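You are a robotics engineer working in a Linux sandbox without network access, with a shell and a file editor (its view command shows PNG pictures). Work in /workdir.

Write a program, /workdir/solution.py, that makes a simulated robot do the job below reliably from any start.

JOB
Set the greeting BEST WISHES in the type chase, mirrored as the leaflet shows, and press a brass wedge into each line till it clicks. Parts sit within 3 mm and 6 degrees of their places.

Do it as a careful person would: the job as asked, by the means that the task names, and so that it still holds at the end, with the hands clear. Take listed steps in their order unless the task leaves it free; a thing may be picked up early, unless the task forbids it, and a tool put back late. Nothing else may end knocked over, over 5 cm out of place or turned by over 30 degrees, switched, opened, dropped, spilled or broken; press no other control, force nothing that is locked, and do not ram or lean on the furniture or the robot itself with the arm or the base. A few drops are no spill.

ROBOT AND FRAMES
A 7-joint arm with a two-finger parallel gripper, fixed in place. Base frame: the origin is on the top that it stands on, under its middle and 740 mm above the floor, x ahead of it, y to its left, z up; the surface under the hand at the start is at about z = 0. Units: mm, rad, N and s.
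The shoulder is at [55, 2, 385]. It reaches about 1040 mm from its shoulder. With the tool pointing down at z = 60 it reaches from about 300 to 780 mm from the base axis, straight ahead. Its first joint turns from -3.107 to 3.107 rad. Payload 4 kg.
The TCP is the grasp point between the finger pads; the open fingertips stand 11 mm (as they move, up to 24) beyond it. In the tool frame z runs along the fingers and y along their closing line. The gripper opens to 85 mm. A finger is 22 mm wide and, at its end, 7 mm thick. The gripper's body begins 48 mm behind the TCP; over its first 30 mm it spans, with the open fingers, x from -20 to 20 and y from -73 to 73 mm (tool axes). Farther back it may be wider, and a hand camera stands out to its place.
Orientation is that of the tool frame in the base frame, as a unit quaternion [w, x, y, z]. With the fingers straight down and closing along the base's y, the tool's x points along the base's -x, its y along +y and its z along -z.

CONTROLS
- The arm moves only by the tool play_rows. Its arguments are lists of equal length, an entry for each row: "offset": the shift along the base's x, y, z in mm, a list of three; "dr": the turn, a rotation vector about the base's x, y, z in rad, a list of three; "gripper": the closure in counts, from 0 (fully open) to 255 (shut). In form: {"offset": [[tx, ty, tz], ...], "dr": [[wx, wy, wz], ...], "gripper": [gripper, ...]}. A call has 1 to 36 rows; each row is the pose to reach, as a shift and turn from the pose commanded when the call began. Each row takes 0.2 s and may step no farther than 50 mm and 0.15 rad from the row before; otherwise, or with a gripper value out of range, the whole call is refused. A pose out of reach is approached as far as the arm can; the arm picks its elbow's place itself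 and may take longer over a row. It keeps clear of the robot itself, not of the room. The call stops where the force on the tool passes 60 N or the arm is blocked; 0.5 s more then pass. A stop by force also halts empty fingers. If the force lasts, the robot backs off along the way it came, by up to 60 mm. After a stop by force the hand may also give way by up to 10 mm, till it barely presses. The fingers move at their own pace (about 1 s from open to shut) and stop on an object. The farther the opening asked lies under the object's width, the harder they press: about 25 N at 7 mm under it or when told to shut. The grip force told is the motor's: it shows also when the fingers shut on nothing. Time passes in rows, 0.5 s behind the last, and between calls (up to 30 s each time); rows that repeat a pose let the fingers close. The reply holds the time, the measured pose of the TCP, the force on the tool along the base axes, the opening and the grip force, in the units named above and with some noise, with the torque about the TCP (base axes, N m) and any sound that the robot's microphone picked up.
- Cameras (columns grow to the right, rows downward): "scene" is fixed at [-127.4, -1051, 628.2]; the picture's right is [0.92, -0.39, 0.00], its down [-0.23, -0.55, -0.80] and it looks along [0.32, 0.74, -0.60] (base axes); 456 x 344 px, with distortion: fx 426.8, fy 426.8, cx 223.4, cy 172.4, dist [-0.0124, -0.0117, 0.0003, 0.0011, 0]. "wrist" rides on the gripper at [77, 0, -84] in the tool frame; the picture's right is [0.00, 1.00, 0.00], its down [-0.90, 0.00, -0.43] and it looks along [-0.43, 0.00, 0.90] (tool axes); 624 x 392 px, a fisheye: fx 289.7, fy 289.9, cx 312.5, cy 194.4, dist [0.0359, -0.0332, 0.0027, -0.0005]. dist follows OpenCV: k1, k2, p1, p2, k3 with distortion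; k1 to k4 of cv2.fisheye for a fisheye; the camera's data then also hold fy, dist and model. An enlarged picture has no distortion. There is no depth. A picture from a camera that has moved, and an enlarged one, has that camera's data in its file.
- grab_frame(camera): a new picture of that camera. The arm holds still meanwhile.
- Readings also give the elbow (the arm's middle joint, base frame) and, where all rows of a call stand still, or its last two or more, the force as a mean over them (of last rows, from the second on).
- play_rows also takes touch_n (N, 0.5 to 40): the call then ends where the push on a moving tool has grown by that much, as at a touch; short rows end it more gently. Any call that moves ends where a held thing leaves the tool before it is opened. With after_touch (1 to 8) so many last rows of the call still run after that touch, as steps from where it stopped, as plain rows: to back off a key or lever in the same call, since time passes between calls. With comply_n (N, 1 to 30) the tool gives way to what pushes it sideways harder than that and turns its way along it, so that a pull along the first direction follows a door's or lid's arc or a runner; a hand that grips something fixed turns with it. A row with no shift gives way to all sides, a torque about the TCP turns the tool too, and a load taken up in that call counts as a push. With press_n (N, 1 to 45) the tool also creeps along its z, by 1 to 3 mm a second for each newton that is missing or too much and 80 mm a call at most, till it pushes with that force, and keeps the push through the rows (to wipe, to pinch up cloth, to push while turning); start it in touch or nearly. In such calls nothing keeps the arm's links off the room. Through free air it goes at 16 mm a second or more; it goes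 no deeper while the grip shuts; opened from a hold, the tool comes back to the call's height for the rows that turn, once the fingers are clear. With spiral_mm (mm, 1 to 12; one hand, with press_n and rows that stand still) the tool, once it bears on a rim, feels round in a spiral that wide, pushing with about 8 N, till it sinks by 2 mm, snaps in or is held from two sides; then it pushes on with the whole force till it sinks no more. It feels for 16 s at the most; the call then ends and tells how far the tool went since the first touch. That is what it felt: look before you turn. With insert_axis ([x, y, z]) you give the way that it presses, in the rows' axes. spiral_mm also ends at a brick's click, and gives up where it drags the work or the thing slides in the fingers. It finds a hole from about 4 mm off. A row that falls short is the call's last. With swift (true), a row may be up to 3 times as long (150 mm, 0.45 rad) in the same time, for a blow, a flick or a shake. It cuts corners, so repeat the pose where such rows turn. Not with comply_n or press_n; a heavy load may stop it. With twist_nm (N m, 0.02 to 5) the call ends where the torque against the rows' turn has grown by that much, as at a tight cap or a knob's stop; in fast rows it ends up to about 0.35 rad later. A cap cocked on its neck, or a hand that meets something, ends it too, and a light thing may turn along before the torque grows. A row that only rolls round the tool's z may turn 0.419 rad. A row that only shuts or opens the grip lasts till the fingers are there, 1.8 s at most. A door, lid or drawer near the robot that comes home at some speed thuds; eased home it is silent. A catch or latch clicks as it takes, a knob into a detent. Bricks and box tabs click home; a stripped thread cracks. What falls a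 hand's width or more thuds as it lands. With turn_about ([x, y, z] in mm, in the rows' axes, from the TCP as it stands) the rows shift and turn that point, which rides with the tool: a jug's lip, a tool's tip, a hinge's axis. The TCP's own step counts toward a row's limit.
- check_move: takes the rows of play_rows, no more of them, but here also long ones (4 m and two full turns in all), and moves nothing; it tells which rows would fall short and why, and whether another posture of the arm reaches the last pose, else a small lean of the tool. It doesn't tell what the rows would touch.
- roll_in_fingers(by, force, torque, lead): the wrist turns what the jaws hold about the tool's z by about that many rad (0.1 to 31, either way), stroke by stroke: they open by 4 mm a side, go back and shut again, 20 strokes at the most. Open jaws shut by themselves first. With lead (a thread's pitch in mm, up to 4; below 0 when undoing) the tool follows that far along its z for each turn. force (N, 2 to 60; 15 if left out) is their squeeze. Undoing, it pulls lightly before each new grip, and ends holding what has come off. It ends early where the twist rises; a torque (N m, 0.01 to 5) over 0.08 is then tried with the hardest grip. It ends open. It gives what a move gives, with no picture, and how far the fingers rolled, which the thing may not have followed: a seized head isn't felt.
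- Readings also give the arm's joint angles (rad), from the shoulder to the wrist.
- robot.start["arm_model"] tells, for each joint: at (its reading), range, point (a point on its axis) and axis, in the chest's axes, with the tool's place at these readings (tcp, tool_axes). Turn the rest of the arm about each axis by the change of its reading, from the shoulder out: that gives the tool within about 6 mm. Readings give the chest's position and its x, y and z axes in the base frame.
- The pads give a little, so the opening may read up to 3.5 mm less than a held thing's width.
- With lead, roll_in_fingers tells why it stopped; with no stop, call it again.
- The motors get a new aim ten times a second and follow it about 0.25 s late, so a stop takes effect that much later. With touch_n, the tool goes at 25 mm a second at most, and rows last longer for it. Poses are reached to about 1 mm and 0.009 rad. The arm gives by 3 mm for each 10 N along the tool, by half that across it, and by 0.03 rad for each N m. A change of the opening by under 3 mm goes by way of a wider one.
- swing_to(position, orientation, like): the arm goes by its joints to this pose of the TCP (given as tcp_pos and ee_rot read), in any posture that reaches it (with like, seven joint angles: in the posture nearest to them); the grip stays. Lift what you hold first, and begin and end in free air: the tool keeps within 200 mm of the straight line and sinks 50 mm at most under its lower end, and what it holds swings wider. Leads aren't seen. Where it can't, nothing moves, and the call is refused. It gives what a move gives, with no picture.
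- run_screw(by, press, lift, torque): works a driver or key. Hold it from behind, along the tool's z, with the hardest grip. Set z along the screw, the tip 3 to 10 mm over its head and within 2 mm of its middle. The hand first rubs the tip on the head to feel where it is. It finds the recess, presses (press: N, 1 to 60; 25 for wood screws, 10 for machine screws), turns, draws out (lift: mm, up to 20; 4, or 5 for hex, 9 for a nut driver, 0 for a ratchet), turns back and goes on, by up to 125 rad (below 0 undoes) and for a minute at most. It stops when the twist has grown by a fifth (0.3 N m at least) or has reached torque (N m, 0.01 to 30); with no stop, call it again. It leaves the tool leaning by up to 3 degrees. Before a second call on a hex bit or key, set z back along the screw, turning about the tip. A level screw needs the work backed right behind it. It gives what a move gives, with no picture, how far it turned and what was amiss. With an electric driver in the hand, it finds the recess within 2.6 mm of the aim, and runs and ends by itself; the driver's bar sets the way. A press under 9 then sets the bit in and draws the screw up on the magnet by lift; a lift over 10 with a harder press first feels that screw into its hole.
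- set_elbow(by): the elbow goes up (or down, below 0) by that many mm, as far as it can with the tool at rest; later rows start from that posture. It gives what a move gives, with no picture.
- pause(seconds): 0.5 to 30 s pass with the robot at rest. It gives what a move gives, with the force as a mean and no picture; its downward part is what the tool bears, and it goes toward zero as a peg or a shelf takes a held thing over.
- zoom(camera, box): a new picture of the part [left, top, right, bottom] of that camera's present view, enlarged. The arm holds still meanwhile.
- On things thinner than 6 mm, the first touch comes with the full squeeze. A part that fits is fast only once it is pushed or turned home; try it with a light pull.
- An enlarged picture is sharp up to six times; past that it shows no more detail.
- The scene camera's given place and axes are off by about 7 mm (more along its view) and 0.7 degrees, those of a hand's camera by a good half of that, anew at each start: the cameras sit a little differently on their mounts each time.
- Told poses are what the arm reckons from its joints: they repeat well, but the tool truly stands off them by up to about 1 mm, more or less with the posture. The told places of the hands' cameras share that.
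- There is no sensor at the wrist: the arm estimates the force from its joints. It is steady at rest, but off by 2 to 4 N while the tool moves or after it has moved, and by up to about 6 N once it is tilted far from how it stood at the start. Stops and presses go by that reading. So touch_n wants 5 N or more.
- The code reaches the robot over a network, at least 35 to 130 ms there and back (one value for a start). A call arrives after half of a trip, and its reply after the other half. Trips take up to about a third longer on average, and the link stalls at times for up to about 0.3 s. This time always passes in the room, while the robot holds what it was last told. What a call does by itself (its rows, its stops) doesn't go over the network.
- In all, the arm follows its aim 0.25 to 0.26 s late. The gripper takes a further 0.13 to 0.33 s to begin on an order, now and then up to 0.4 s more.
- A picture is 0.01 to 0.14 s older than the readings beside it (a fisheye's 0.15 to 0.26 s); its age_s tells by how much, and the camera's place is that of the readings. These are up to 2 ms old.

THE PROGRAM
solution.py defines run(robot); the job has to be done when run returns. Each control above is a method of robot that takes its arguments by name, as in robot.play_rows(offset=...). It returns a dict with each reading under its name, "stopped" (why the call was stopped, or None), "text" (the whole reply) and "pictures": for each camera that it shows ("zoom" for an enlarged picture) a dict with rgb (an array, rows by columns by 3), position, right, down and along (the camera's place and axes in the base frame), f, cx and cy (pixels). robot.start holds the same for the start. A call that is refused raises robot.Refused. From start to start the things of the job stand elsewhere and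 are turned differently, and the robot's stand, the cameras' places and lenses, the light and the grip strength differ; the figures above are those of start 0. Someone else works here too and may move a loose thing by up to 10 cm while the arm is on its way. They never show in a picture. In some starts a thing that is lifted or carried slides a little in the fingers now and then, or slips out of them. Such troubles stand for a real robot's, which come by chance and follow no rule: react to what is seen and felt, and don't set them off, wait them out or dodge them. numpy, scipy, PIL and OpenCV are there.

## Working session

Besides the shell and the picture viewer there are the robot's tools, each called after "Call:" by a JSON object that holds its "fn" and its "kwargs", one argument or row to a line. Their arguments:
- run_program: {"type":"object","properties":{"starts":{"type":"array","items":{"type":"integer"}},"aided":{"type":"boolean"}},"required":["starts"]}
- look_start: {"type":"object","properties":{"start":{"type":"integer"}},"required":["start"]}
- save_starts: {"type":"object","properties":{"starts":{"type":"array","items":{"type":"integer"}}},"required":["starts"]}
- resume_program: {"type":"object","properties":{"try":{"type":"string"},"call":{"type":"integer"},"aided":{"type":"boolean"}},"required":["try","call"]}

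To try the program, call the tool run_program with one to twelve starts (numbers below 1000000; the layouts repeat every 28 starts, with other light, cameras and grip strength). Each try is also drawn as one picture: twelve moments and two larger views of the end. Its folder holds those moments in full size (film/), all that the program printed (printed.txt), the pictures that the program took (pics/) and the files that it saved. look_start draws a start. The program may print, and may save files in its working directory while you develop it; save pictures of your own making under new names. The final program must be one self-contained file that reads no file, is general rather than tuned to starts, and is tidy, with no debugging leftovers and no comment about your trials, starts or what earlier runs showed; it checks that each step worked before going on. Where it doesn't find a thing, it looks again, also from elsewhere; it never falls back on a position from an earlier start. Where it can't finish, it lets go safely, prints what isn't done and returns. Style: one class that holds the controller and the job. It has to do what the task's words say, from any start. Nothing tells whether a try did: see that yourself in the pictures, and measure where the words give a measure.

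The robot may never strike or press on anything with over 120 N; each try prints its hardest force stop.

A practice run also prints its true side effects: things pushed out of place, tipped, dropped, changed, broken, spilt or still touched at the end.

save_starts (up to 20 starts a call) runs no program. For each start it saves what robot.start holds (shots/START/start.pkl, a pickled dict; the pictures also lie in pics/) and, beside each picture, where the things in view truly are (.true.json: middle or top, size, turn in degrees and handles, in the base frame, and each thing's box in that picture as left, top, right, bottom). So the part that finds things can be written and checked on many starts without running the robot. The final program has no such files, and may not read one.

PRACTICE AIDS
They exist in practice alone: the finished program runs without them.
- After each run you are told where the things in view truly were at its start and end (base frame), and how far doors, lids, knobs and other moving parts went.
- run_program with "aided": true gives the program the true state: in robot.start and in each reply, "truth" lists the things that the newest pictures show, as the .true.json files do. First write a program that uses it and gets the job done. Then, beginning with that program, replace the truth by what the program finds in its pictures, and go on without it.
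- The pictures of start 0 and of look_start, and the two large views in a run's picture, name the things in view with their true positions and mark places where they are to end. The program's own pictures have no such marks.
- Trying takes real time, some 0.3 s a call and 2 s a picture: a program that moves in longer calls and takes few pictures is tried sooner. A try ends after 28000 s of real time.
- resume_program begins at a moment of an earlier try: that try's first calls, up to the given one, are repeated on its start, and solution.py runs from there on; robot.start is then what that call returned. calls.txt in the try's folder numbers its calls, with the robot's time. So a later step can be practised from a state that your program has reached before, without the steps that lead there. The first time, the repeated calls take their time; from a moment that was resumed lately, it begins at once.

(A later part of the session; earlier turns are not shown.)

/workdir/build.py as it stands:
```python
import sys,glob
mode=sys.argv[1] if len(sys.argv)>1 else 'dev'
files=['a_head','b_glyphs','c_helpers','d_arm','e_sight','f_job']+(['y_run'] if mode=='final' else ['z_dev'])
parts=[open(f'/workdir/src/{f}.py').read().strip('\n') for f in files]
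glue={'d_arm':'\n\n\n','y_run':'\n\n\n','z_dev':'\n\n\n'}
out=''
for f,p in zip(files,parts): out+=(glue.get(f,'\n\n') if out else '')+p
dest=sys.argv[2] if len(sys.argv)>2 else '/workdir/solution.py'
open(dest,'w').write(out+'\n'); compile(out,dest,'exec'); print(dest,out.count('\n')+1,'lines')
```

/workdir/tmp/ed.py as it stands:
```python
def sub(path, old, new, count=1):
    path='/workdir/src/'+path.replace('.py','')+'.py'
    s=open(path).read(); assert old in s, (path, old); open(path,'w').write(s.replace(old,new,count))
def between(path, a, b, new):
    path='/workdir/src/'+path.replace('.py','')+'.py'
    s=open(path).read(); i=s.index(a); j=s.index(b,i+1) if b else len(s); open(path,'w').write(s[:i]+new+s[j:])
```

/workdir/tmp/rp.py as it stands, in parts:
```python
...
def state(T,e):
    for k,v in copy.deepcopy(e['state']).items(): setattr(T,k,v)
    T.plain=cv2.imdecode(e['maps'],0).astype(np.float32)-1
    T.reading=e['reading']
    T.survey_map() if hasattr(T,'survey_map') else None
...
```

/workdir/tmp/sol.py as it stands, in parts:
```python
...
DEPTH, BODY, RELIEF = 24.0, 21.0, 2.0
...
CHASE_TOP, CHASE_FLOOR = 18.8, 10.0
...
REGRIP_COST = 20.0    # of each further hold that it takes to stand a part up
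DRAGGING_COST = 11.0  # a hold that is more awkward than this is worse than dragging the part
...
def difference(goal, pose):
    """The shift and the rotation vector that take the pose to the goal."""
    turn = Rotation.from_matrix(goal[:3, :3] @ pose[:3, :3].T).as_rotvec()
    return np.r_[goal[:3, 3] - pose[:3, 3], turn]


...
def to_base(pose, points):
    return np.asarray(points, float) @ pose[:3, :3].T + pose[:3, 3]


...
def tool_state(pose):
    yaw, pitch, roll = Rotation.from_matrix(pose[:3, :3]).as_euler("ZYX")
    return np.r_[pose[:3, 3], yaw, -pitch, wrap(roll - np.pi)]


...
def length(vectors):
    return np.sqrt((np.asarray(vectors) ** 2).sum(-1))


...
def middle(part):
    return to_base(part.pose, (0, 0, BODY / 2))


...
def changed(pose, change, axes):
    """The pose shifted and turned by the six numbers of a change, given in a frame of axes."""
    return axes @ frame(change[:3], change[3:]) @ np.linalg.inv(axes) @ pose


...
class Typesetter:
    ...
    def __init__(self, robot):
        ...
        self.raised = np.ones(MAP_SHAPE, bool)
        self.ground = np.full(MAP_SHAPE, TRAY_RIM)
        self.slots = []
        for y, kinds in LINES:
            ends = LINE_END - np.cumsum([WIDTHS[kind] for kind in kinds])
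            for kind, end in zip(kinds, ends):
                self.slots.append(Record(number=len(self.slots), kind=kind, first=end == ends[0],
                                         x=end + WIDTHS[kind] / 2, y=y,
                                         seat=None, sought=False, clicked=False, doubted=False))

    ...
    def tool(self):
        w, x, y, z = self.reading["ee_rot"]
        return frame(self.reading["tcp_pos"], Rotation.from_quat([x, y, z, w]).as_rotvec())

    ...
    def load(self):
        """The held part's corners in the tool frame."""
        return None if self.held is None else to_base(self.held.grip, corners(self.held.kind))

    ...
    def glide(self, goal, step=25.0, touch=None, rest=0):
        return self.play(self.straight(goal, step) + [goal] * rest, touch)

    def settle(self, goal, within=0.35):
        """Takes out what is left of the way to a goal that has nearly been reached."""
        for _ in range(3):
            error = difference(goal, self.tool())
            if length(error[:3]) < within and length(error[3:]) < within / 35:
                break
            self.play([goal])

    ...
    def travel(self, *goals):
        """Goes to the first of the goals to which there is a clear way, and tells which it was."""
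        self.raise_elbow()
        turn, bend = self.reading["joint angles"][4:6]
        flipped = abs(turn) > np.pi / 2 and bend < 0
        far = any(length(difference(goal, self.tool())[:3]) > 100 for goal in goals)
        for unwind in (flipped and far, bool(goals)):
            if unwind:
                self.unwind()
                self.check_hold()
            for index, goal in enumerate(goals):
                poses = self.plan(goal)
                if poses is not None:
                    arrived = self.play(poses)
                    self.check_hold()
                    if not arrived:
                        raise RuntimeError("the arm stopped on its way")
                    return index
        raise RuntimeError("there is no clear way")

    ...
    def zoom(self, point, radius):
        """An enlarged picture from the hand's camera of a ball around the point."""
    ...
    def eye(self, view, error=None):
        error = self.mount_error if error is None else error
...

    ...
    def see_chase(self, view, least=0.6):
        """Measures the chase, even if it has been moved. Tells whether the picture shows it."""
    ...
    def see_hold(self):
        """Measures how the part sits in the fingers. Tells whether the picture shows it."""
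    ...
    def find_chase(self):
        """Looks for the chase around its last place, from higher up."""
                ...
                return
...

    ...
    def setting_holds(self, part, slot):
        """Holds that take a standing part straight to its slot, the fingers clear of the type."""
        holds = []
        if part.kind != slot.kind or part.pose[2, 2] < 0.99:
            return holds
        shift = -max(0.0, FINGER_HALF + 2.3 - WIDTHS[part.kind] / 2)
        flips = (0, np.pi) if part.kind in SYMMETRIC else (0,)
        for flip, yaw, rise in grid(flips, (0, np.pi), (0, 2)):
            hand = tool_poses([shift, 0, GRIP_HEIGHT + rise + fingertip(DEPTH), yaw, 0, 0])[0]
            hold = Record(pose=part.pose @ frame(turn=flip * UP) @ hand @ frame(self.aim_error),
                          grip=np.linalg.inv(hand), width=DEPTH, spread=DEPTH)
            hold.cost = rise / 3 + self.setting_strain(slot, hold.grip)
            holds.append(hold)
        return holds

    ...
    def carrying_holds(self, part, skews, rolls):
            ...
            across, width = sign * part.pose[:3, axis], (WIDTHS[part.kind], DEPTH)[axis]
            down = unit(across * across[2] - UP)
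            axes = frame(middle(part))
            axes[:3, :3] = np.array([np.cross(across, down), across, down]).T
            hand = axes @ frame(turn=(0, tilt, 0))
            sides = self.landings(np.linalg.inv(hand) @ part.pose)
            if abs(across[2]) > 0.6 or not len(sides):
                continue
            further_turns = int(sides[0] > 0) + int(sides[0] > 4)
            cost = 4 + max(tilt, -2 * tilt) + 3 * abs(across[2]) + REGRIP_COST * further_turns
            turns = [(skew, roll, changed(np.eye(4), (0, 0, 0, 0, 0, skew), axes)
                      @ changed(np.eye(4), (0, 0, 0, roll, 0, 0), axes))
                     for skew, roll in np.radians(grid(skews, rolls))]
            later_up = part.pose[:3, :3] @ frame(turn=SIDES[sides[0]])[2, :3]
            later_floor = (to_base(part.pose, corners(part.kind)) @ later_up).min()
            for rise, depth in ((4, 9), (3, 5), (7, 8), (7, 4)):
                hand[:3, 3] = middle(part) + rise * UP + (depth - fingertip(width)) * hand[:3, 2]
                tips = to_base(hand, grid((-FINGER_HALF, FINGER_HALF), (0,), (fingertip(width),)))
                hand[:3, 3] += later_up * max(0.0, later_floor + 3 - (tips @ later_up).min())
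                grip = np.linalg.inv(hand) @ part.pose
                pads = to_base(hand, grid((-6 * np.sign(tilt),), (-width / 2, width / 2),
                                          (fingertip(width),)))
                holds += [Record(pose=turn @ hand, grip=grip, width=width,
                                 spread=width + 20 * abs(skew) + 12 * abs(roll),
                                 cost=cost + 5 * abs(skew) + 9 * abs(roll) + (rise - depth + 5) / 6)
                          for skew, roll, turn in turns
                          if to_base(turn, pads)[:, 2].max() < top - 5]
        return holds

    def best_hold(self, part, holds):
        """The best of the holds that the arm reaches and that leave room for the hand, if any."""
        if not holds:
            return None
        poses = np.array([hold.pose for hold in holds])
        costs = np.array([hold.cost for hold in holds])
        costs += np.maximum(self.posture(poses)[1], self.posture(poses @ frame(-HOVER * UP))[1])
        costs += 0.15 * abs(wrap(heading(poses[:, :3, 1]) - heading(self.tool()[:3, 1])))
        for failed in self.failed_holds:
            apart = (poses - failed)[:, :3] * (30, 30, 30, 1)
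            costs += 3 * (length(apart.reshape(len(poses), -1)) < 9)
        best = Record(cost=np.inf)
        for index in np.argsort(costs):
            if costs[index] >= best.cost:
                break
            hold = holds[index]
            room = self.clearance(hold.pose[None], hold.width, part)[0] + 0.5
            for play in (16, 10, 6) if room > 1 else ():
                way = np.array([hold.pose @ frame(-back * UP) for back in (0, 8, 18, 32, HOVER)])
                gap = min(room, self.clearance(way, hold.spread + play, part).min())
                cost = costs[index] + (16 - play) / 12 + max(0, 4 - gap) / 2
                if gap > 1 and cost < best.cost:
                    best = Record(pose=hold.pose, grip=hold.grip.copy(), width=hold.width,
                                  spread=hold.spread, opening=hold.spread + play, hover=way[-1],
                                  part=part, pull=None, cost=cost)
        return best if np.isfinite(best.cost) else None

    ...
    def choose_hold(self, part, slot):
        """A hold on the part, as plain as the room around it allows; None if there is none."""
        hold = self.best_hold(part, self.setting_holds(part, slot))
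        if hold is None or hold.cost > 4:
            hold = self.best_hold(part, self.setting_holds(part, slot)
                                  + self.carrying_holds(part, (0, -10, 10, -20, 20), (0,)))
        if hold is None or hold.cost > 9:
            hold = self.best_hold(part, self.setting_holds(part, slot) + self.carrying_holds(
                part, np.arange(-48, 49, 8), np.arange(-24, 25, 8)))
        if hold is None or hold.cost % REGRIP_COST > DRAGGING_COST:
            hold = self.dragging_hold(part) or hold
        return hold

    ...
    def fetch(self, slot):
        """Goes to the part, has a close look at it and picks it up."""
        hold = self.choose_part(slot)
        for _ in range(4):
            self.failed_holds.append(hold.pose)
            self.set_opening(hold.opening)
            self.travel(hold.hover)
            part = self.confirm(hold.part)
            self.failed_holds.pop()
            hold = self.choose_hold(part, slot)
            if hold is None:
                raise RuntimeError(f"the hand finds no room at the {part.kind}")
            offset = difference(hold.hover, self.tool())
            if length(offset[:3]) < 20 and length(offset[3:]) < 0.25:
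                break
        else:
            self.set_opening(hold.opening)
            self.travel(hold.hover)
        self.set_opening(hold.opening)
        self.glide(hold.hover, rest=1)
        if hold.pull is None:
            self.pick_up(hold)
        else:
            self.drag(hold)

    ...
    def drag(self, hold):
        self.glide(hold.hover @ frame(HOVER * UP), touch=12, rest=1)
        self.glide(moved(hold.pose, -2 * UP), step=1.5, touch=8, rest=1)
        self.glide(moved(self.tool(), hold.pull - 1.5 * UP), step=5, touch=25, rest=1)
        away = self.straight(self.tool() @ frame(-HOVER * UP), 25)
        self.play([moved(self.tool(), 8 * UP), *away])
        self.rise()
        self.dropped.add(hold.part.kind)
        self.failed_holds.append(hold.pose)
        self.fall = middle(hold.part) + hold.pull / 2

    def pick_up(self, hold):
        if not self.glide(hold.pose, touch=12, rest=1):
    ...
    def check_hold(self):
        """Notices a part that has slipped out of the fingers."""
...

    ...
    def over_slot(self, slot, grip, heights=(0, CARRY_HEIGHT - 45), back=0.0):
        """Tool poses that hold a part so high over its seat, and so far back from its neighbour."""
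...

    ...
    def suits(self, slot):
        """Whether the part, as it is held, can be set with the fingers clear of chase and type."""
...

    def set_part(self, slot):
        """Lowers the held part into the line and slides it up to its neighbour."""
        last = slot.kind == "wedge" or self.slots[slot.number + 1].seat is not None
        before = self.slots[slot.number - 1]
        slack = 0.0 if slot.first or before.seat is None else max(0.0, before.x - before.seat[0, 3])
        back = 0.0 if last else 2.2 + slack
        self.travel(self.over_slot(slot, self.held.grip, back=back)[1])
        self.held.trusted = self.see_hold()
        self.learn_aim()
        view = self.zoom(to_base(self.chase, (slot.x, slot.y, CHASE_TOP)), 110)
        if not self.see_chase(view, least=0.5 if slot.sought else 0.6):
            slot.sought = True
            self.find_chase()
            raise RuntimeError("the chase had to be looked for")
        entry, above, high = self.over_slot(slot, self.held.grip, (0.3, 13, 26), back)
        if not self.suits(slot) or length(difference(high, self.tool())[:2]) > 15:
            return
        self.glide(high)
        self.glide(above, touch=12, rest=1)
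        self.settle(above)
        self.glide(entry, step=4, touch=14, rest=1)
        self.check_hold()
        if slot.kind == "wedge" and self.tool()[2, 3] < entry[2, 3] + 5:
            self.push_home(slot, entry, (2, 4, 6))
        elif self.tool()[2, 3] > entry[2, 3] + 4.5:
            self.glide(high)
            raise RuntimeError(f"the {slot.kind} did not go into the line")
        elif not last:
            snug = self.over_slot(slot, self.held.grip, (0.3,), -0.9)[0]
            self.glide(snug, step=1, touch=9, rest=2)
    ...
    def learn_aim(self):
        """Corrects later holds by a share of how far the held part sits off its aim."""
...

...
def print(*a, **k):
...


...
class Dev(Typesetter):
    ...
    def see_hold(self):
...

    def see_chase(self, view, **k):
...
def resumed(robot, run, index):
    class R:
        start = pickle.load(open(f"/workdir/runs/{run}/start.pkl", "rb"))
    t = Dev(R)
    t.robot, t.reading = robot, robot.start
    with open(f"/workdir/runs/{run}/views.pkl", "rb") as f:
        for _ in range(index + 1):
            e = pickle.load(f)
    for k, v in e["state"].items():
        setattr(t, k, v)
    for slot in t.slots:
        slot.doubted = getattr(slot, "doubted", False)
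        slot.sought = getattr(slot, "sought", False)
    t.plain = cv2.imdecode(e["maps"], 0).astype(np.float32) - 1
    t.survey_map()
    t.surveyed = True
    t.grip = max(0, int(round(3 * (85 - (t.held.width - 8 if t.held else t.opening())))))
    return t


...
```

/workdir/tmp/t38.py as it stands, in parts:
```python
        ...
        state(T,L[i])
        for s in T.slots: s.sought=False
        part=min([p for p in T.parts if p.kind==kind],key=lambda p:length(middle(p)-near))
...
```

View /workdir/tmp/a.png

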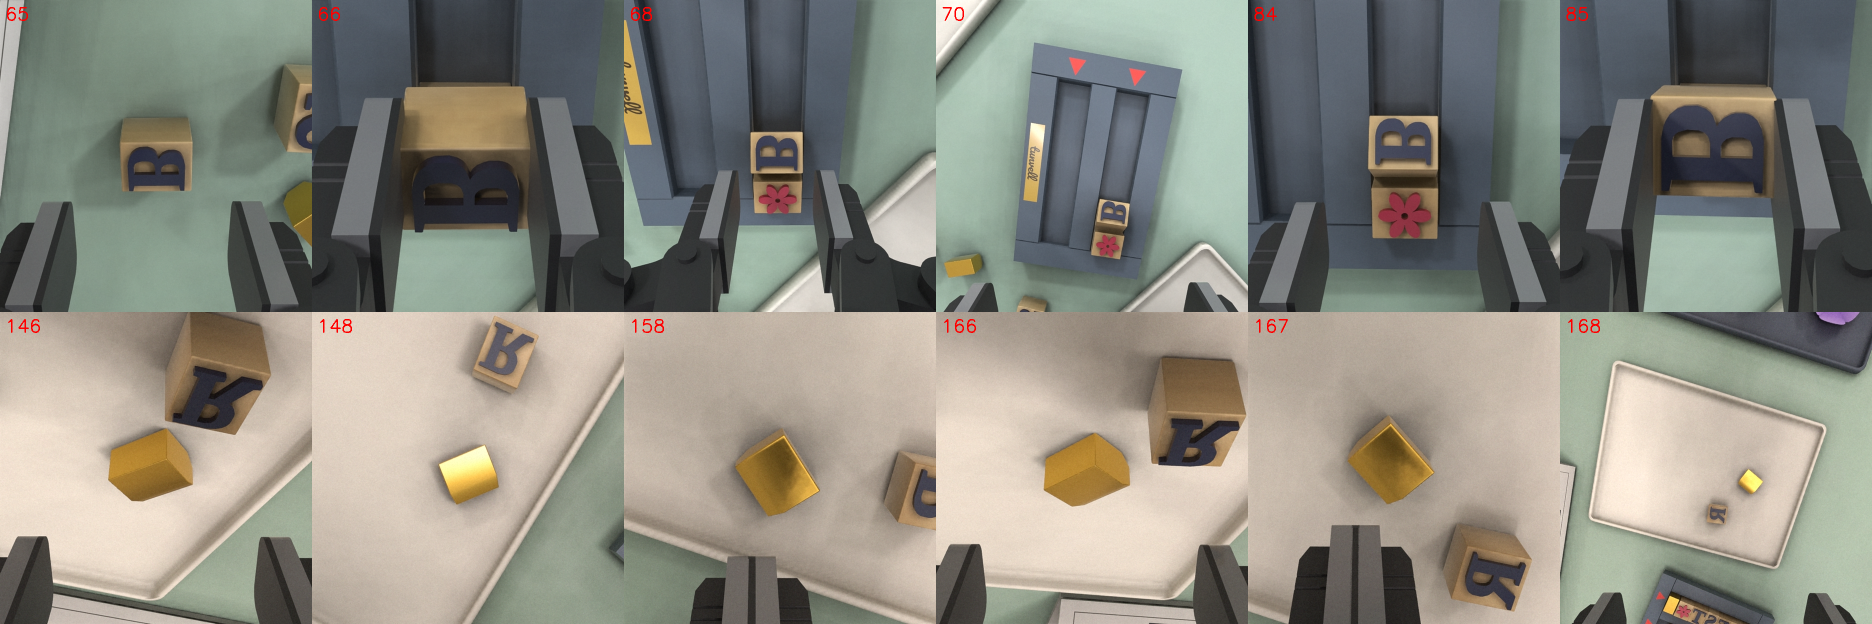

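```bash
cd /workdir && cat > tmp/fix13.py <<'E'
import sys; sys.path.insert(0,'/workdir/tmp')
from ed import *
between('f_job','''    def set_part(self, slot):''','''        self.check_hold()
        if slot.kind == "wedge" and''','''    def set_part(self, slot):
        """Lowers the held part into the line and slides it up to its neighbour."""
        last = slot.kind == "wedge" or self.slots[slot.number + 1].seat is not None
        before = self.slots[slot.number - 1]
        slack = 0.0 if slot.first or before.seat is None else max(0.0, before.x - before.seat[0, 3])
        back = 0.0 if last else 4.0 + slack + min(slot.tries, 3)
        slot.tries += 1
        self.travel(self.over_slot(slot, self.held.grip, back=back)[1])
        self.held.trusted = self.see_hold()
        self.learn_aim()
        view = self.zoom(to_base(self.chase, (slot.x, slot.y, CHASE_TOP)), 110)
        if not self.see_chase(view, least=0.6 if slot.tries == 1 else 0.5):
            self.find_chase()
            raise RuntimeError("the chase had to be looked for")
        entry, above, high = self.over_slot(slot, self.held.grip, (0.3, 13, 26), back)
        if not self.suits(slot) or length(difference(high, self.tool())[:2]) > 15:
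            return
        self.glide(high)
        if self.glide(above, touch=12, rest=1):
            self.settle(above)
            self.glide(entry, step=4, touch=14, rest=1)
''')
sub('d_arm','seat=None, sought=False,','seat=None, tries=0,')
sub('z_dev','slot.sought = getattr(slot, "sought", False)','slot.tries = getattr(slot, "tries", 0)')
between('f_job','''            further_turns = int(sides''','''            turns = [(skew, roll, changed''','''            detour = REGRIP_COST * (int(sides[0] > 0) + int(sides[0] > 4))
            cost = 4 + max(tilt, -2 * tilt) + 3 * abs(across[2]) + detour
''')
between('f_job','''                holds += [Record(pose=turn @ hand''','''        return holds

    def best_hold''','''                holds += [Record(pose=turn @ hand, grip=grip, width=width, detour=detour,
                                 spread=width + 20 * skew + 12 * roll,
                                 cost=cost + max(5 * skew, 55 * skew - 25) + 9 * roll
                                 + (rise - depth + 5) / 6)
                          for skew, roll, turn in turns
                          if to_base(turn, pads)[:, 2].max() < top - 5]
''')
sub('f_job','''            turns = [(skew, roll, changed(np.eye(4), (0, 0, 0, 0, 0, skew), axes)''','''            turns = [(abs(skew), abs(roll), changed(np.eye(4), (0, 0, 0, 0, 0, skew), axes)''')
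sub('f_job','''grip=np.linalg.inv(hand), width=DEPTH, spread=DEPTH)''','''grip=np.linalg.inv(hand), width=DEPTH, spread=DEPTH, detour=0.0)''')
sub('f_job','''                                  part=part, pull=None, cost=cost)''','''                                  part=part, pull=None, cost=cost, detour=hold.detour)''')
sub('f_job','''        if hold is None or hold.cost % REGRIP_COST > DRAGGING_COST:''','''        if hold is None or hold.cost - hold.detour > DRAGGING_COST + 6 * self.regrips:''')
sub('f_job','''        self.failed_holds.append(hold.pose)
        self.fall = middle(hold.part) + hold.pull / 2
''','''        self.fall = middle(hold.part) + hold.pull / 2
        self.regrips += 1
''')
E
python3 tmp/fix13.py; awk 'length>100' src/[a-fy]*.py; python3 build.py dev tmp/sol.py; sed -i 's/s.sought=False/s.tries=0/' tmp/t38.py; (cd tmp; python3 t38.py | cut -c1-150); cat > tmp/t41.py <<'E'
from rp import *
def desc(h): return None if h is None else (round(float(h.cost),1),R_(np.degrees(tool_state(h.pose)[3:]),0),round(h.opening),None if h.pull is None else R_(h.pull,0))
T,L=load('032_start55')
for i in (146,157,158,166,167):
    state(T,L[i]); part=[p for p in T.parts if p.kind=='wedge'][0]
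    print(i,P_(part.pose),desc(T.choose_hold(part,T.slots[13])))
T,L=load('032_start47')
for i in (63,64,67,68): 
    state(T,L[i]); print(i,L[i]['by'][-1],[ (s.kind,R_(s.seat[0,3]-s.x,2)) for s in T.slots if s.seat is not None])
E
cd tmp; python3 t41.py
```

```text
tmp/sol.py 2191 lines
023_start39 120 [432.6, -717.7, -0.1] yaw 43.4 tilt 0.1 (11.0, [-90.0, 10.0, 48.0], 0, [-97.0, -26.0, 0.0], [-7.5, -4.0, 35.5]) 11.8
023_start39 129 [416.8, -746.2, 8.6] yaw -142.7 tilt 90.1 (11.0, [-70.0, 40.0, 36.0], 0, [-97.0, -26.0, 0.0], [6.6, 7.9, 25.2]) 1.6
023_start39 130 [420.2, -747.8, 8.6] yaw -177.9 tilt 90.0 (11.0, [-70.0, 30.0, 24.0], 0, [-100.0, 0.0, 0.0], [14.0, 1.3, 27.1]) 1.7
023_start39 140 [426.6, -752.9, 8.7] yaw -176.0 tilt 90.2 (11.0, [-80.0, 30.0, 36.0], 0, [-100.0, 0.0, 0.0], [9.8, 0.7, 26.0]) 1.5
023_start39 148 [405.0, -751.3, 8.6] yaw -178.1 tilt 90.0 (11.0, [-70.0, 30.0, 24.0], 0, [-80.0, 0.0, 0.0], [14.0, 1.3, 27.1]) 1.7
023_start39 174 [404.7, -777.7, 8.6] yaw -43.9 tilt 90.0 (11.0, [-90.0, 30.0, 24.0], 0, [-97.0, 26.0, 0.0], [14.7, -2.2, 27.1]) 0.8
023_start39 197 [392.2, -790.6, 8.6] yaw 129.2 tilt 90.0 (11.0, [-90.0, 30.0, 24.0], 0, [-77.0, 21.0, 0.0], [13.6, -1.9, 27.1]) 0.7
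023_start39 219 [374.2, -786.7, 8.5] yaw -142.5 tilt 89.8 (11.0, [-90.0, 30.0, 12.0], 0, [-52.0, 30.0, 0.0], [16.6, -7.0, 27.2]) 0.8
023_start39 253 [362.3, -788.1, 8.7] yaw 41.5 tilt 90.0 (11.0, [-50.0, 30.0, -12.0], 0, [-35.0, 20.0, 0.0], [15.8, -7.7, 27.2]) 0.8
023_start50 116 [510.2, -637.7, -0.1] yaw 136.5 tilt 0.2 (7.3, [-63.0, 10.0, -0.0], 47, None, [-1.1, 2.4, 18.8]) 0.1
017_start31 77 [525.9, -728.1, -0.1] yaw -84.6 tilt 0.2 (11.0, [-110.0, 10.0, 48.0], 0, [-40.0, -69.0, 0.0], [-7.0, 12.0, 31.5]) 2.7
017_start53 132 [537.6, -707.1, -0.2] yaw 68.2 tilt 0.2 (11.0, [-110.0, 10.0, 48.0], 0, [-40.0, -69.0, 0.0], [-8.8, 8.9, 22.9]) 1.9
017_start53 146 [524.6, -704.9, 6.9] yaw 155.1 tilt 90.0 (11.0, [-100.0, 20.0, 36.0], 0, [-30.0, -52.0, 0.0], [-1.5, 12.0, 26.0]) 1.1
017_start53 153 [486.0, -771.3, 6.9] yaw 11.4 tilt 90.2 (29.4, [-90.0, 40.0, 0.0], 38, None, [-0.1, 9.7, 21.5]) 0.3
146 [305.9, -632.0, 12.4] yaw 157.1 tilt 88.2 (11.0, [-70.0, -0.0, 0.0], 0, [-20.0, -35.0, 0.0])
157 [308.1, -622.1, 11.0] yaw 51.7 tilt 90.0 (26.4, [-111.0, 20.0, -0.0], 46, None)
158 [308.1, -622.1, 11.0] yaw 51.7 tilt 90.0 (26.2, [-111.0, 20.0, -0.0], 46, None)
166 [297.8, -658.2, 11.1] yaw -139.6 tilt 90.0 (11.0, [-70.0, 10.0, 0.0], 0, [-35.0, -20.0, 0.0])
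167 [298.4, -658.5, 10.9] yaw -70.4 tilt 90.1 (11.0, [-70.0, 10.0, 0.0], 0, [-35.0, -20.0, 0.0])
63 set_part []
64 set_part [('flower', 0.0)]
67 set_part [('flower', 0.08)]
68 set_part [('flower', 0.08), ('B', 0.0)]
```

```bash
cd /workdir && python3 build.py final tmp/final.py && python3 tmp/unused.py; python3 build.py dev; cat > tmp/ev.sh <<'E'
#!/bin/bash
# notable events of dev runs
for d in "$@"; do echo "== $d snaps $(grep -c snap /workdir/runs/$d/dev.txt)"; grep -E "Setback|\] drag|give up|askew|pop|search|  chase|seat .* 0\.[0-5][0-9]* " /workdir/runs/$d/dev.txt | cut -c1-150 | head -${N:-14}; done
E
chmod +x tmp/ev.sh
```

```text
tmp/final.py 2009 lines
unused method __init__
long __init__ 56
long identify 32
long carrying_holds 36
long set_part 33
unused fn run
/workdir/solution.py 2191 lines
```

Call:
{"fn": "run_program", "kwargs": {
  "starts": [89,91,93,94,96,97,98,99]
}}

```text
start 89: the program ran to its end; ended at 546 s after 428 calls; force stops 0; side effects: none; picture: runs/033_start89/film.png
truly, at the start (base frame, mm): type chase middle [501.0, -139.0, 10.0], turned 145.0 degrees; flower block middle [487.0, 86.0, 16.0], turned 49.0 degrees; letter b block middle [688.0, -454.0, 12.0], turned -95.0 degrees; letter e block middle [341.0, 112.0, 16.0], turned 130.0 degrees; letter s block middle [620.0, -269.0, 16.0], turned -54.0 degrees; letter t block middle [358.0, -191.0, 12.0], turned 164.0 degrees; flower block middle [671.0, -312.0, 16.0], turned -29.0 degrees; letter w block middle [660.0, -43.0, 12.0], turned -46.0 degrees; letter i block middle [614.0, -108.0, 12.0], turned -79.0 degrees; letter s block middle [711.0, -188.0, 16.0], turned -113.0 degrees; letter h block middle [399.0, 26.0, 16.0], turned 151.0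 degrees; letter e block middle [758.0, -209.0, 16.0], turned -85.0 degrees; letter s block middle [409.0, 279.0, 12.0], turned 22.0 degrees; brass wedge middle [490.0, 226.0, 11.0], turned -1.0 degrees; brass wedge middle [539.0, -465.0, 11.0], turned 141.0 degrees; greeting leaflet middle [744.0, 73.0, 133.0], turned -45.0 degrees
truly, at the end (base frame, mm): type chase middle [501.0, -139.0, 10.0], turned 145.0 degrees; flower block middle [444.0, -126.0, 22.0], turned -35.0 degrees; letter b block middle [460.0, -137.0, 22.0], turned 145.0 degrees; letter e block middle [475.0, -148.0, 22.0], turned 145.0 degrees; letter s block middle [489.0, -158.0, 22.0], turned 145.0 degrees; letter t block middle [504.0, -168.0, 22.0], turned 145.0 degrees; flower block middle [521.0, -180.0, 22.0], turned -35.0 degrees; letter w block middle [474.0, -92.0, 22.0], turned 145.0 degrees; letter i block middle [491.0, -103.0, 22.0], turned 145.0 degrees; letter s block middle [502.0, -112.0, 22.0], turned 145.0 degrees; letter h block middle [517.0, -123.0, 22.0], turned 145.0 degrees; letter e block middle [534.0, -134.0, 22.0], turned 145.0 degrees; letter s block middle [548.0, -144.0, 22.0], turned 145.0 degrees; brass wedge middle [561.0, -153.0, 21.0], turned 145.0 degrees; brass wedge middle [535.0, -190.0, 21.0], turned 145.0 degrees; cream type tray middle [395.0, 57.0, 6.0], turned -43.0 degrees
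END setbacks 0 open 0

start 91: the program ran to its end; ended at 552 s after 438 calls; force stops 0; side effects: none; picture: runs/033_start91/film.png
truly, at the start (base frame, mm): type chase middle [100.0, -446.0, 10.0], turned 18.0 degrees; flower block middle [374.0, -194.0, 16.0], turned -63.0 degrees; letter b block middle [450.0, -707.0, 12.0], turned 137.0 degrees; letter e block middle [319.0, -379.0, 12.0], turned -32.0 degrees; letter s block middle [118.0, -663.0, 12.0], turned 89.0 degrees; letter t block middle [298.0, -119.0, 12.0], turned 1.0 degrees; flower block middle [355.0, -535.0, 12.0], turned 24.0 degrees; letter w block middle [240.0, -492.0, 12.0], turned -167.0 degrees; letter i block middle [299.0, -603.0, 16.0], turned 1.0 degrees; letter s block middle [180.0, -661.0, 16.0], turned -70.0 degrees; letter h block middle [398.0, -71.0, 12.0], turned 72.0 degrees; letter e block middle [281.0, -543.0, 12.0], turned -48.0 degrees; letter s block middle [331.0, -439.0, 12.0], turned -63.0 degrees; brass wedge middle [325.0, -490.0, 11.0], turned -86.0 degrees; brass wedge middle [366.0, -677.0, 15.0], turned 170.0 degrees; greeting leaflet middle [542.0, -460.0, 133.0], turned -90.0 degrees
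truly, at the end (base frame, mm): type chase middle [100.0, -446.0, 10.0], turned 18.0 degrees; flower block middle [144.0, -408.0, 22.0], turned -162.0 degrees; letter b block middle [126.0, -414.0, 22.0], turned 18.0 degrees; letter e block middle [84.0, -475.0, 22.0], turned 18.0 degrees; letter s block middle [121.0, -463.0, 22.0], turned 18.0 degrees; letter t block middle [75.0, -431.0, 22.0], turned 18.0 degrees; flower block middle [56.0, -437.0, 22.0], turned -162.0 degrees; letter w block middle [154.0, -452.0, 22.0], turned 18.0 degrees; letter i block middle [134.0, -458.0, 22.0], turned -162.0 degrees; letter s block middle [68.0, -481.0, 22.0], turned 18.0 degrees; letter h block middle [103.0, -469.0, 22.0], turned 18.0 degrees; letter e block middle [108.0, -420.0, 22.0], turned 18.0 degrees; letter s block middle [92.0, -425.0, 22.0], turned 18.0 degrees; brass wedge middle [38.0, -443.0, 21.0], turned -162.0 degrees; brass wedge middle [52.0, -485.0, 21.0], turned 18.0 degrees; letter r block middle [248.0, -638.0, 16.0], turned -82.0 degrees
END setbacks 2 open 0

start 93: the program ran to its end; ended at 601 s after 459 calls; force stops 0; side effects: none; picture: runs/033_start93/film.png
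truly, at the start (base frame, mm): type chase middle [380.0, -100.0, 10.0], turned -133.0 degrees; flower block middle [225.0, 247.0, 12.0], turned 60.0 degrees; letter b block middle [476.0, 57.0, 12.0], turned 149.0 degrees; letter e block middle [420.0, 324.0, 12.0], turned -137.0 degrees; letter s block middle [470.0, -374.0, 12.0], turned 70.0 degrees; letter t block middle [450.0, 356.0, 12.0], turned 125.0 degrees; flower block middle [706.0, -89.0, 16.0], turned -96.0 degrees; letter w block middle [339.0, 82.0, 16.0], turned -37.0 degrees; letter i block middle [593.0, -411.0, 12.0], turned 33.0 degrees; letter s block middle [835.0, -34.0, 12.0], turned 137.0 degrees; letter h block middle [437.0, 187.0, 16.0], turned 43.0 degrees; letter e block middle [531.0, 71.0, 12.0], turned -35.0 degrees; letter s block middle [556.0, -14.0, 12.0], turned 86.0 degrees; brass wedge middle [244.0, -45.0, 11.0], turned 91.0 degrees; brass wedge middle [495.0, -309.0, 11.0], turned -70.0 degrees; cream type tray middle [331.0, 133.0, 6.0], turned -45.0 degrees
truly, at the end (base frame, mm): type chase middle [380.0, -100.0, 10.0], turned -133.0 degrees; flower block middle [360.0, -155.0, 22.0], turned 47.0 degrees; letter b block middle [373.0, -141.0, 22.0], turned -133.0 degrees; letter e block middle [380.0, -67.0, 22.0], turned -133.0 degrees; letter s block middle [353.0, -96.0, 22.0], turned -133.0 degrees; letter t block middle [409.0, -101.0, 22.0], turned -133.0 degrees; flower block middle [423.0, -87.0, 22.0], turned 47.0 degrees; letter w block middle [330.0, -121.0, 22.0], turned -133.0 degrees; letter i block middle [343.0, -106.0, 22.0], turned -133.0 degrees; letter s block middle [391.0, -55.0, 22.0], turned -133.0 degrees; letter h block middle [367.0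, -82.0, 22.0], turned -133.0 degrees; letter e block middle [385.0, -127.0, 22.0], turned -133.0 degrees; letter s block middle [397.0, -115.0, 22.0], turned -133.0 degrees; brass wedge middle [403.0, -43.0, 21.0], turned 47.0 degrees; brass wedge middle [435.0, -73.0, 21.0], turned 47.0 degrees; letter r block middle [591.0, -170.0, 16.0], turned -37.0 degrees
END setbacks 0 open 0

start 94: the program ran to its end; ended at 510 s after 409 calls; force stops 0; side effects: none; picture: runs/033_start94/film.png
truly, at the start (base frame, mm): type chase middle [357.0, 306.0, 10.0], turned 2.0 degrees; flower block middle [109.0, 315.0, 16.0], turned -62.0 degrees; letter b block middle [378.0, 153.0, 12.0], turned 176.0 degrees; letter e block middle [110.0, 499.0, 12.0], turned 22.0 degrees; letter s block middle [621.0, 474.0, 12.0], turned -7.0 degrees; letter t block middle [333.0, 213.0, 12.0], turned -98.0 degrees; flower block middle [301.0, 422.0, 12.0], turned 79.0 degrees; letter w block middle [377.0, 400.0, 12.0], turned -122.0 degrees; letter i block middle [455.0, 168.0, 12.0], turned -131.0 degrees; letter s block middle [714.0, 284.0, 12.0], turned -103.0 degrees; letter h block middle [-3.0, 464.0, 12.0], turned 6.0 degrees; letter e block middle [514.0, 377.0, 16.0], turned 68.0 degrees; letter s block middle [444.0, 409.0, 12.0], turned -112.0 degrees; brass wedge middle [382.0, 207.0, 11.0], turned 44.0 degrees; brass wedge middle [494.0, 91.0, 11.0], turned -11.0 degrees; cream type tray middle [130.0, 288.0, 6.0], turned 8.0 degrees
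truly, at the end (base frame, mm): type chase middle [357.0, 306.0, 10.0], turned 2.0 degrees; flower block middle [317.0, 327.0, 22.0], turned -177.0 degrees; letter b block middle [390.0, 330.0, 22.0], turned 2.0 degrees; letter e block middle [333.0, 283.0, 22.0], turned 3.0 degrees; letter s block middle [316.0, 282.0, 22.0], turned 2.0 degrees; letter t block middle [337.0, 328.0, 22.0], turned 2.0 degrees; flower block middle [410.0, 331.0, 22.0], turned 2.0 degrees; letter w block middle [407.0, 286.0, 22.0], turned 2.0 degrees; letter i block middle [387.0, 285.0, 22.0], turned 2.0 degrees; letter s block middle [373.0, 284.0, 22.0], turned 3.0 degrees; letter h block middle [353.0, 284.0, 22.0], turned 3.0 degrees; letter e block middle [372.0, 329.0, 22.0], turned 2.0 degrees; letter s block middle [355.0, 329.0, 22.0], turned 2.0 degrees; brass wedge middle [300.0, 281.0, 21.0], turned 2.0 degrees; brass wedge middle [299.0, 326.0, 21.0], turned 2.0 degrees; cream type tray middle [130.0, 288.0, 6.0], turned 8.0 degrees
END setbacks 0 open 0

start 96: the program ran to its end; ended at 588 s after 439 calls; force stops 0; side effects: none; picture: runs/033_start96/film.png
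truly, at the start (base frame, mm): type chase middle [203.0, -359.0, 10.0], turned 92.0 degrees; flower block middle [257.0, -4.0, 12.0], turned 124.0 degrees; letter b block middle [57.0, -599.0, 12.0], turned -175.0 degrees; letter e block middle [66.0, -308.0, 12.0], turned 36.0 degrees; letter s block middle [404.0, -398.0, 12.0], turned -97.0 degrees; letter t block middle [364.0, -174.0, 16.0], turned -168.0 degrees; flower block middle [402.0, -333.0, 12.0], turned 152.0 degrees; letter w block middle [559.0, -79.0, 12.0], turned -114.0 degrees; letter i block middle [417.0, -706.0, 12.0], turned 171.0 degrees; letter s block middle [343.0, -296.0, 12.0], turned 5.0 degrees; letter h block middle [83.0, -353.0, 12.0], turned 6.0 degrees; letter e block middle [57.0, -406.0, 12.0], turned -100.0 degrees; letter s block middle [343.0, -375.0, 12.0], turned -114.0 degrees; brass wedge middle [407.0, 6.0, 11.0], turned 114.0 degrees; brass wedge middle [388.0, -650.0, 15.0], turned -92.0 degrees; greeting leaflet middle [539.0, -394.0, 133.0], turned -91.0 degrees
truly, at the end (base frame, mm): type chase middle [203.0, -359.0, 10.0], turned 92.0 degrees; flower block middle [182.0, -398.0, 22.0], turned -88.0 degrees; letter b block middle [179.0, -325.0, 22.0], turned 92.0 degrees; letter e block middle [227.0, -382.0, 22.0], turned 92.0 degrees; letter s block middle [228.0, -399.0, 22.0], turned 92.0 degrees; letter t block middle [182.0, -378.0, 22.0], turned 92.0 degrees; flower block middle [179.0, -305.0, 22.0], turned 92.0 degrees; letter w block middle [224.0, -308.0, 22.0], turned 92.0 degrees; letter i block middle [225.0, -329.0, 22.0], turned 92.0 degrees; letter s block middle [226.0, -343.0, 22.0], turned 92.0 degrees; letter h block middle [226.0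, -362.0, 22.0], turned 92.0 degrees; letter e block middle [181.0, -343.0, 22.0], turned 92.0 degrees; letter s block middle [181.0, -360.0, 22.0], turned 92.0 degrees; brass wedge middle [183.0, -417.0, 21.0], turned 92.0 degrees; brass wedge middle [228.0, -415.0, 21.0], turned 92.0 degrees; cream type tray middle [280.0, -150.0, 6.0], turned -92.0 degrees
END setbacks 0 open 0

start 97: the program ran to its end; ended at 573 s after 454 calls; force stops 0; side effects: none; picture: runs/033_start97/film.png
truly, at the start (base frame, mm): type chase middle [475.0, 60.0, 10.0], turned -134.0 degrees; flower block middle [810.0, 205.0, 12.0], turned 86.0 degrees; letter b block middle [253.0, 130.0, 12.0], turned 139.0 degrees; letter e block middle [796.0, 265.0, 12.0], turned 5.0 degrees; letter s block middle [563.0, 20.0, 12.0], turned -22.0 degrees; letter t block middle [358.0, 222.0, 12.0], turned 28.0 degrees; flower block middle [245.0, 180.0, 12.0], turned 108.0 degrees; letter w block middle [415.0, 205.0, 12.0], turned -63.0 degrees; letter i block middle [410.0, -68.0, 16.0], turned 127.0 degrees; letter s block middle [327.0, 117.0, 12.0], turned 179.0 degrees; letter h block middle [665.0, 205.0, 16.0], turned -19.0 degrees; letter e block middle [456.0, -288.0, 12.0], turned -6.0 degrees; letter s block middle [674.0, 384.0, 12.0], turned -67.0 degrees; brass wedge middle [734.0, 189.0, 15.0], turned -2.0 degrees; brass wedge middle [242.0, -170.0, 11.0], turned -98.0 degrees; cream type tray middle [628.0, 235.0, 6.0], turned -135.0 degrees
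truly, at the end (base frame, mm): type chase middle [475.0, 60.0, 10.0], turned -134.0 degrees; flower block middle [518.0, 73.0, 22.0], turned 46.0 degrees; letter b block middle [468.0, 19.0, 22.0], turned -134.0 degrees; letter e block middle [476.0, 93.0, 22.0], turned -134.0 degrees; letter s block middle [487.0, 105.0, 22.0], turned -134.0 degrees; letter t block middle [504.0, 58.0, 22.0], turned -134.0 degrees; flower block middle [454.0, 6.0, 22.0], turned 46.0 degrees; letter w block middle [425.0, 40.0, 22.0], turned -134.0 degrees; letter i block middle [439.0, 55.0, 22.0], turned -134.0 degrees; letter s block middle [492.0, 45.0, 22.0], turned -134.0 degrees; letter h block middle [462.0, 79.0, 22.0], turned -134.0 degrees; letter e block middle [480.0, 33.0, 22.0], turned -134.0 degrees; letter s block middle [449.0, 65.0, 22.0], turned -134.0 degrees; brass wedge middle [531.0, 86.0, 21.0], turned 46.0 degrees; brass wedge middle [499.0, 117.0, 21.0], turned -134.0 degrees; letter r block middle [325.0, -26.0, 16.0], turned -127.0 degrees
END setbacks 0 open 0

start 98: the program ran to its end; ended at 553 s after 436 calls; force stops 0; side effects: none; picture: runs/033_start98/film.png
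truly, at the start (base frame, mm): type chase middle [245.0, -356.0, 10.0], turned -104.0 degrees; flower block middle [93.0, -267.0, 12.0], turned -18.0 degrees; letter b block middle [195.0, -603.0, 16.0], turned -55.0 degrees; letter e block middle [252.0, -158.0, 16.0], turned -122.0 degrees; letter s block middle [318.0, -572.0, 16.0], turned 114.0 degrees; letter t block middle [80.0, -349.0, 12.0], turned -18.0 degrees; flower block middle [41.0, -505.0, 12.0], turned 59.0 degrees; letter w block middle [388.0, -315.0, 12.0], turned -136.0 degrees; letter i block middle [257.0, -645.0, 16.0], turned 105.0 degrees; letter s block middle [136.0, -386.0, 12.0], turned 38.0 degrees; letter h block middle [445.0, -30.0, 12.0], turned 67.0 degrees; letter e block middle [367.0, -508.0, 16.0], turned -35.0 degrees; letter s block middle [346.0, -6.0, 12.0], turned 133.0 degrees; brass wedge middle [274.0, -14.0, 11.0], turned 79.0 degrees; brass wedge middle [244.0, -696.0, 11.0], turned 128.0 degrees; greeting leaflet middle [527.0, -302.0, 133.0], turned -91.0 degrees
truly, at the end (base frame, mm): type chase middle [245.0, -356.0, 10.0], turned -104.0 degrees; flower block middle [276.0, -323.0, 22.0], turned -104.0 degrees; letter b block middle [259.0, -395.0, 22.0], turned -104.0 degrees; letter e block middle [228.0, -327.0, 22.0], turned -104.0 degrees; letter s block middle [267.0, -361.0, 22.0], turned -104.0 degrees; letter t block middle [271.0, -343.0, 22.0], turned -104.0 degrees; flower block middle [254.0, -414.0, 22.0], turned 76.0 degrees; letter w block middle [211.0, -399.0, 22.0], turned -104.0 degrees; letter i block middle [216.0, -379.0, 22.0], turned 76.0 degrees; letter s block middle [219.0, -365.0, 22.0], turned -104.0 degrees; letter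 h block middle [224.0, -346.0, 22.0], turned -104.0 degrees; letter e block middle [263.0, -377.0, 22.0], turned -104.0 degrees; letter s block middle [232.0, -311.0, 22.0], turned -104.0 degrees; brass wedge middle [237.0, -295.0, 21.0], turned -104.0 degrees; brass wedge middle [280.0, -305.0, 21.0], turned 76.0 degrees; cream type tray middle [278.0, -140.0, 6.0], turned -90.0 degrees
END setbacks 0 open 0

start 99: the program ran to its end; ended at 546 s after 430 calls; force stops 0; side effects: none; picture: runs/033_start99/film.png
truly, at the start (base frame, mm): type chase middle [302.0, -464.0, 10.0], turned 97.0 degrees; flower block middle [515.0, -137.0, 12.0], turned -95.0 degrees; letter b block middle [242.0, -797.0, 16.0], turned 0.0 degrees; letter e block middle [276.0, -111.0, 12.0], turned 84.0 degrees; letter s block middle [104.0, -621.0, 12.0], turned 33.0 degrees; letter t block middle [348.0, -70.0, 12.0], turned 88.0 degrees; flower block middle [220.0, -590.0, 12.0], turned -1.0 degrees; letter w block middle [342.0, -207.0, 16.0], turned 42.0 degrees; letter i block middle [441.0, -383.0, 12.0], turned 125.0 degrees; letter s block middle [438.0, -742.0, 16.0], turned 49.0 degrees; letter h block middle [400.0, -558.0, 12.0], turned 29.0 degrees; letter e block middle [445.0, -446.0, 12.0], turned 44.0 degrees; letter s block middle [104.0, -415.0, 12.0], turned 117.0 degrees; brass wedge middle [183.0, -452.0, 11.0], turned 118.0 degrees; brass wedge middle [190.0, -523.0, 11.0], turned 89.0 degrees
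truly, at the end (base frame, mm): type chase middle [302.0, -464.0, 10.0], turned 97.0 degrees; flower block middle [273.0, -413.0, 22.0], turned -83.0 degrees; letter b block middle [276.0, -432.0, 22.0], turned 97.0 degrees; letter e block middle [327.0, -485.0, 22.0], turned 97.0 degrees; letter s block middle [323.0, -446.0, 22.0], turned 97.0 degrees; letter t block middle [282.0, -485.0, 22.0], turned 97.0 degrees; flower block middle [285.0, -505.0, 22.0], turned -83.0 degrees; letter w block middle [319.0, -412.0, 22.0], turned 97.0 degrees; letter i block middle [321.0, -432.0, 22.0], turned 97.0 degrees; letter s block middle [329.0, -503.0, 22.0], turned 97.0 degrees; letter h block middle [325.0, -465.0, 22.0], turned 97.0 degrees; letter e block middle [278.0, -450.0, 22.0], turned 97.0 degrees; letter s block middle [280.0, -467.0, 22.0], turned 97.0 degrees; brass wedge middle [331.0, -518.0, 21.0], turned 97.0 degrees; brass wedge middle [286.0, -523.0, 21.0], turned 97.0 degrees; cream type tray middle [328.0, -240.0, 6.0], turned -90.0 degrees
END setbacks 0 open 0
```

```bash
cd /workdir && tmp/ev.sh $(ls runs | grep ^033)
```

```text
== 033_start89 snaps 2
== 033_start91 snaps 2
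[268s #98]   give up: opening 16.0 width 24.0 spread 24.0 F [1.0, -1.7, 1.3] off [0.0, -0.2, -0.3]
Setback: the fingers did not get hold of the wedge
Setback: the wedge is not where it was
== 033_start93 snaps 2
== 033_start94 snaps 2
== 033_start96 snaps 2
== 033_start97 snaps 2
== 033_start98 snaps 2
== 033_start99 snaps 2
```

```bash
cd /workdir && ls && python3 build.py final && wc -l solution.py && python3 -c "import ast;ast.parse(open('solution.py').read())" && grep -n -i -E "open\(|pickle|imwrite|savez|debug|trial|start [0-9]|TODO|truth|\.true" solution.py; awk 'length>100' solution.py | wc -l; cp solution.py tmp/final.py; python3 tmp/unused.py
```

```text
build.py
pics
runs
shots
solution.py
src
src_1930
src_before_fix5
src_before_tidy
start0
tmp
/workdir/solution.py 2009 lines
2009 solution.py
0
unused method __init__
long __init__ 56
long identify 32
long carrying_holds 36
long set_part 33
unused fn run
```

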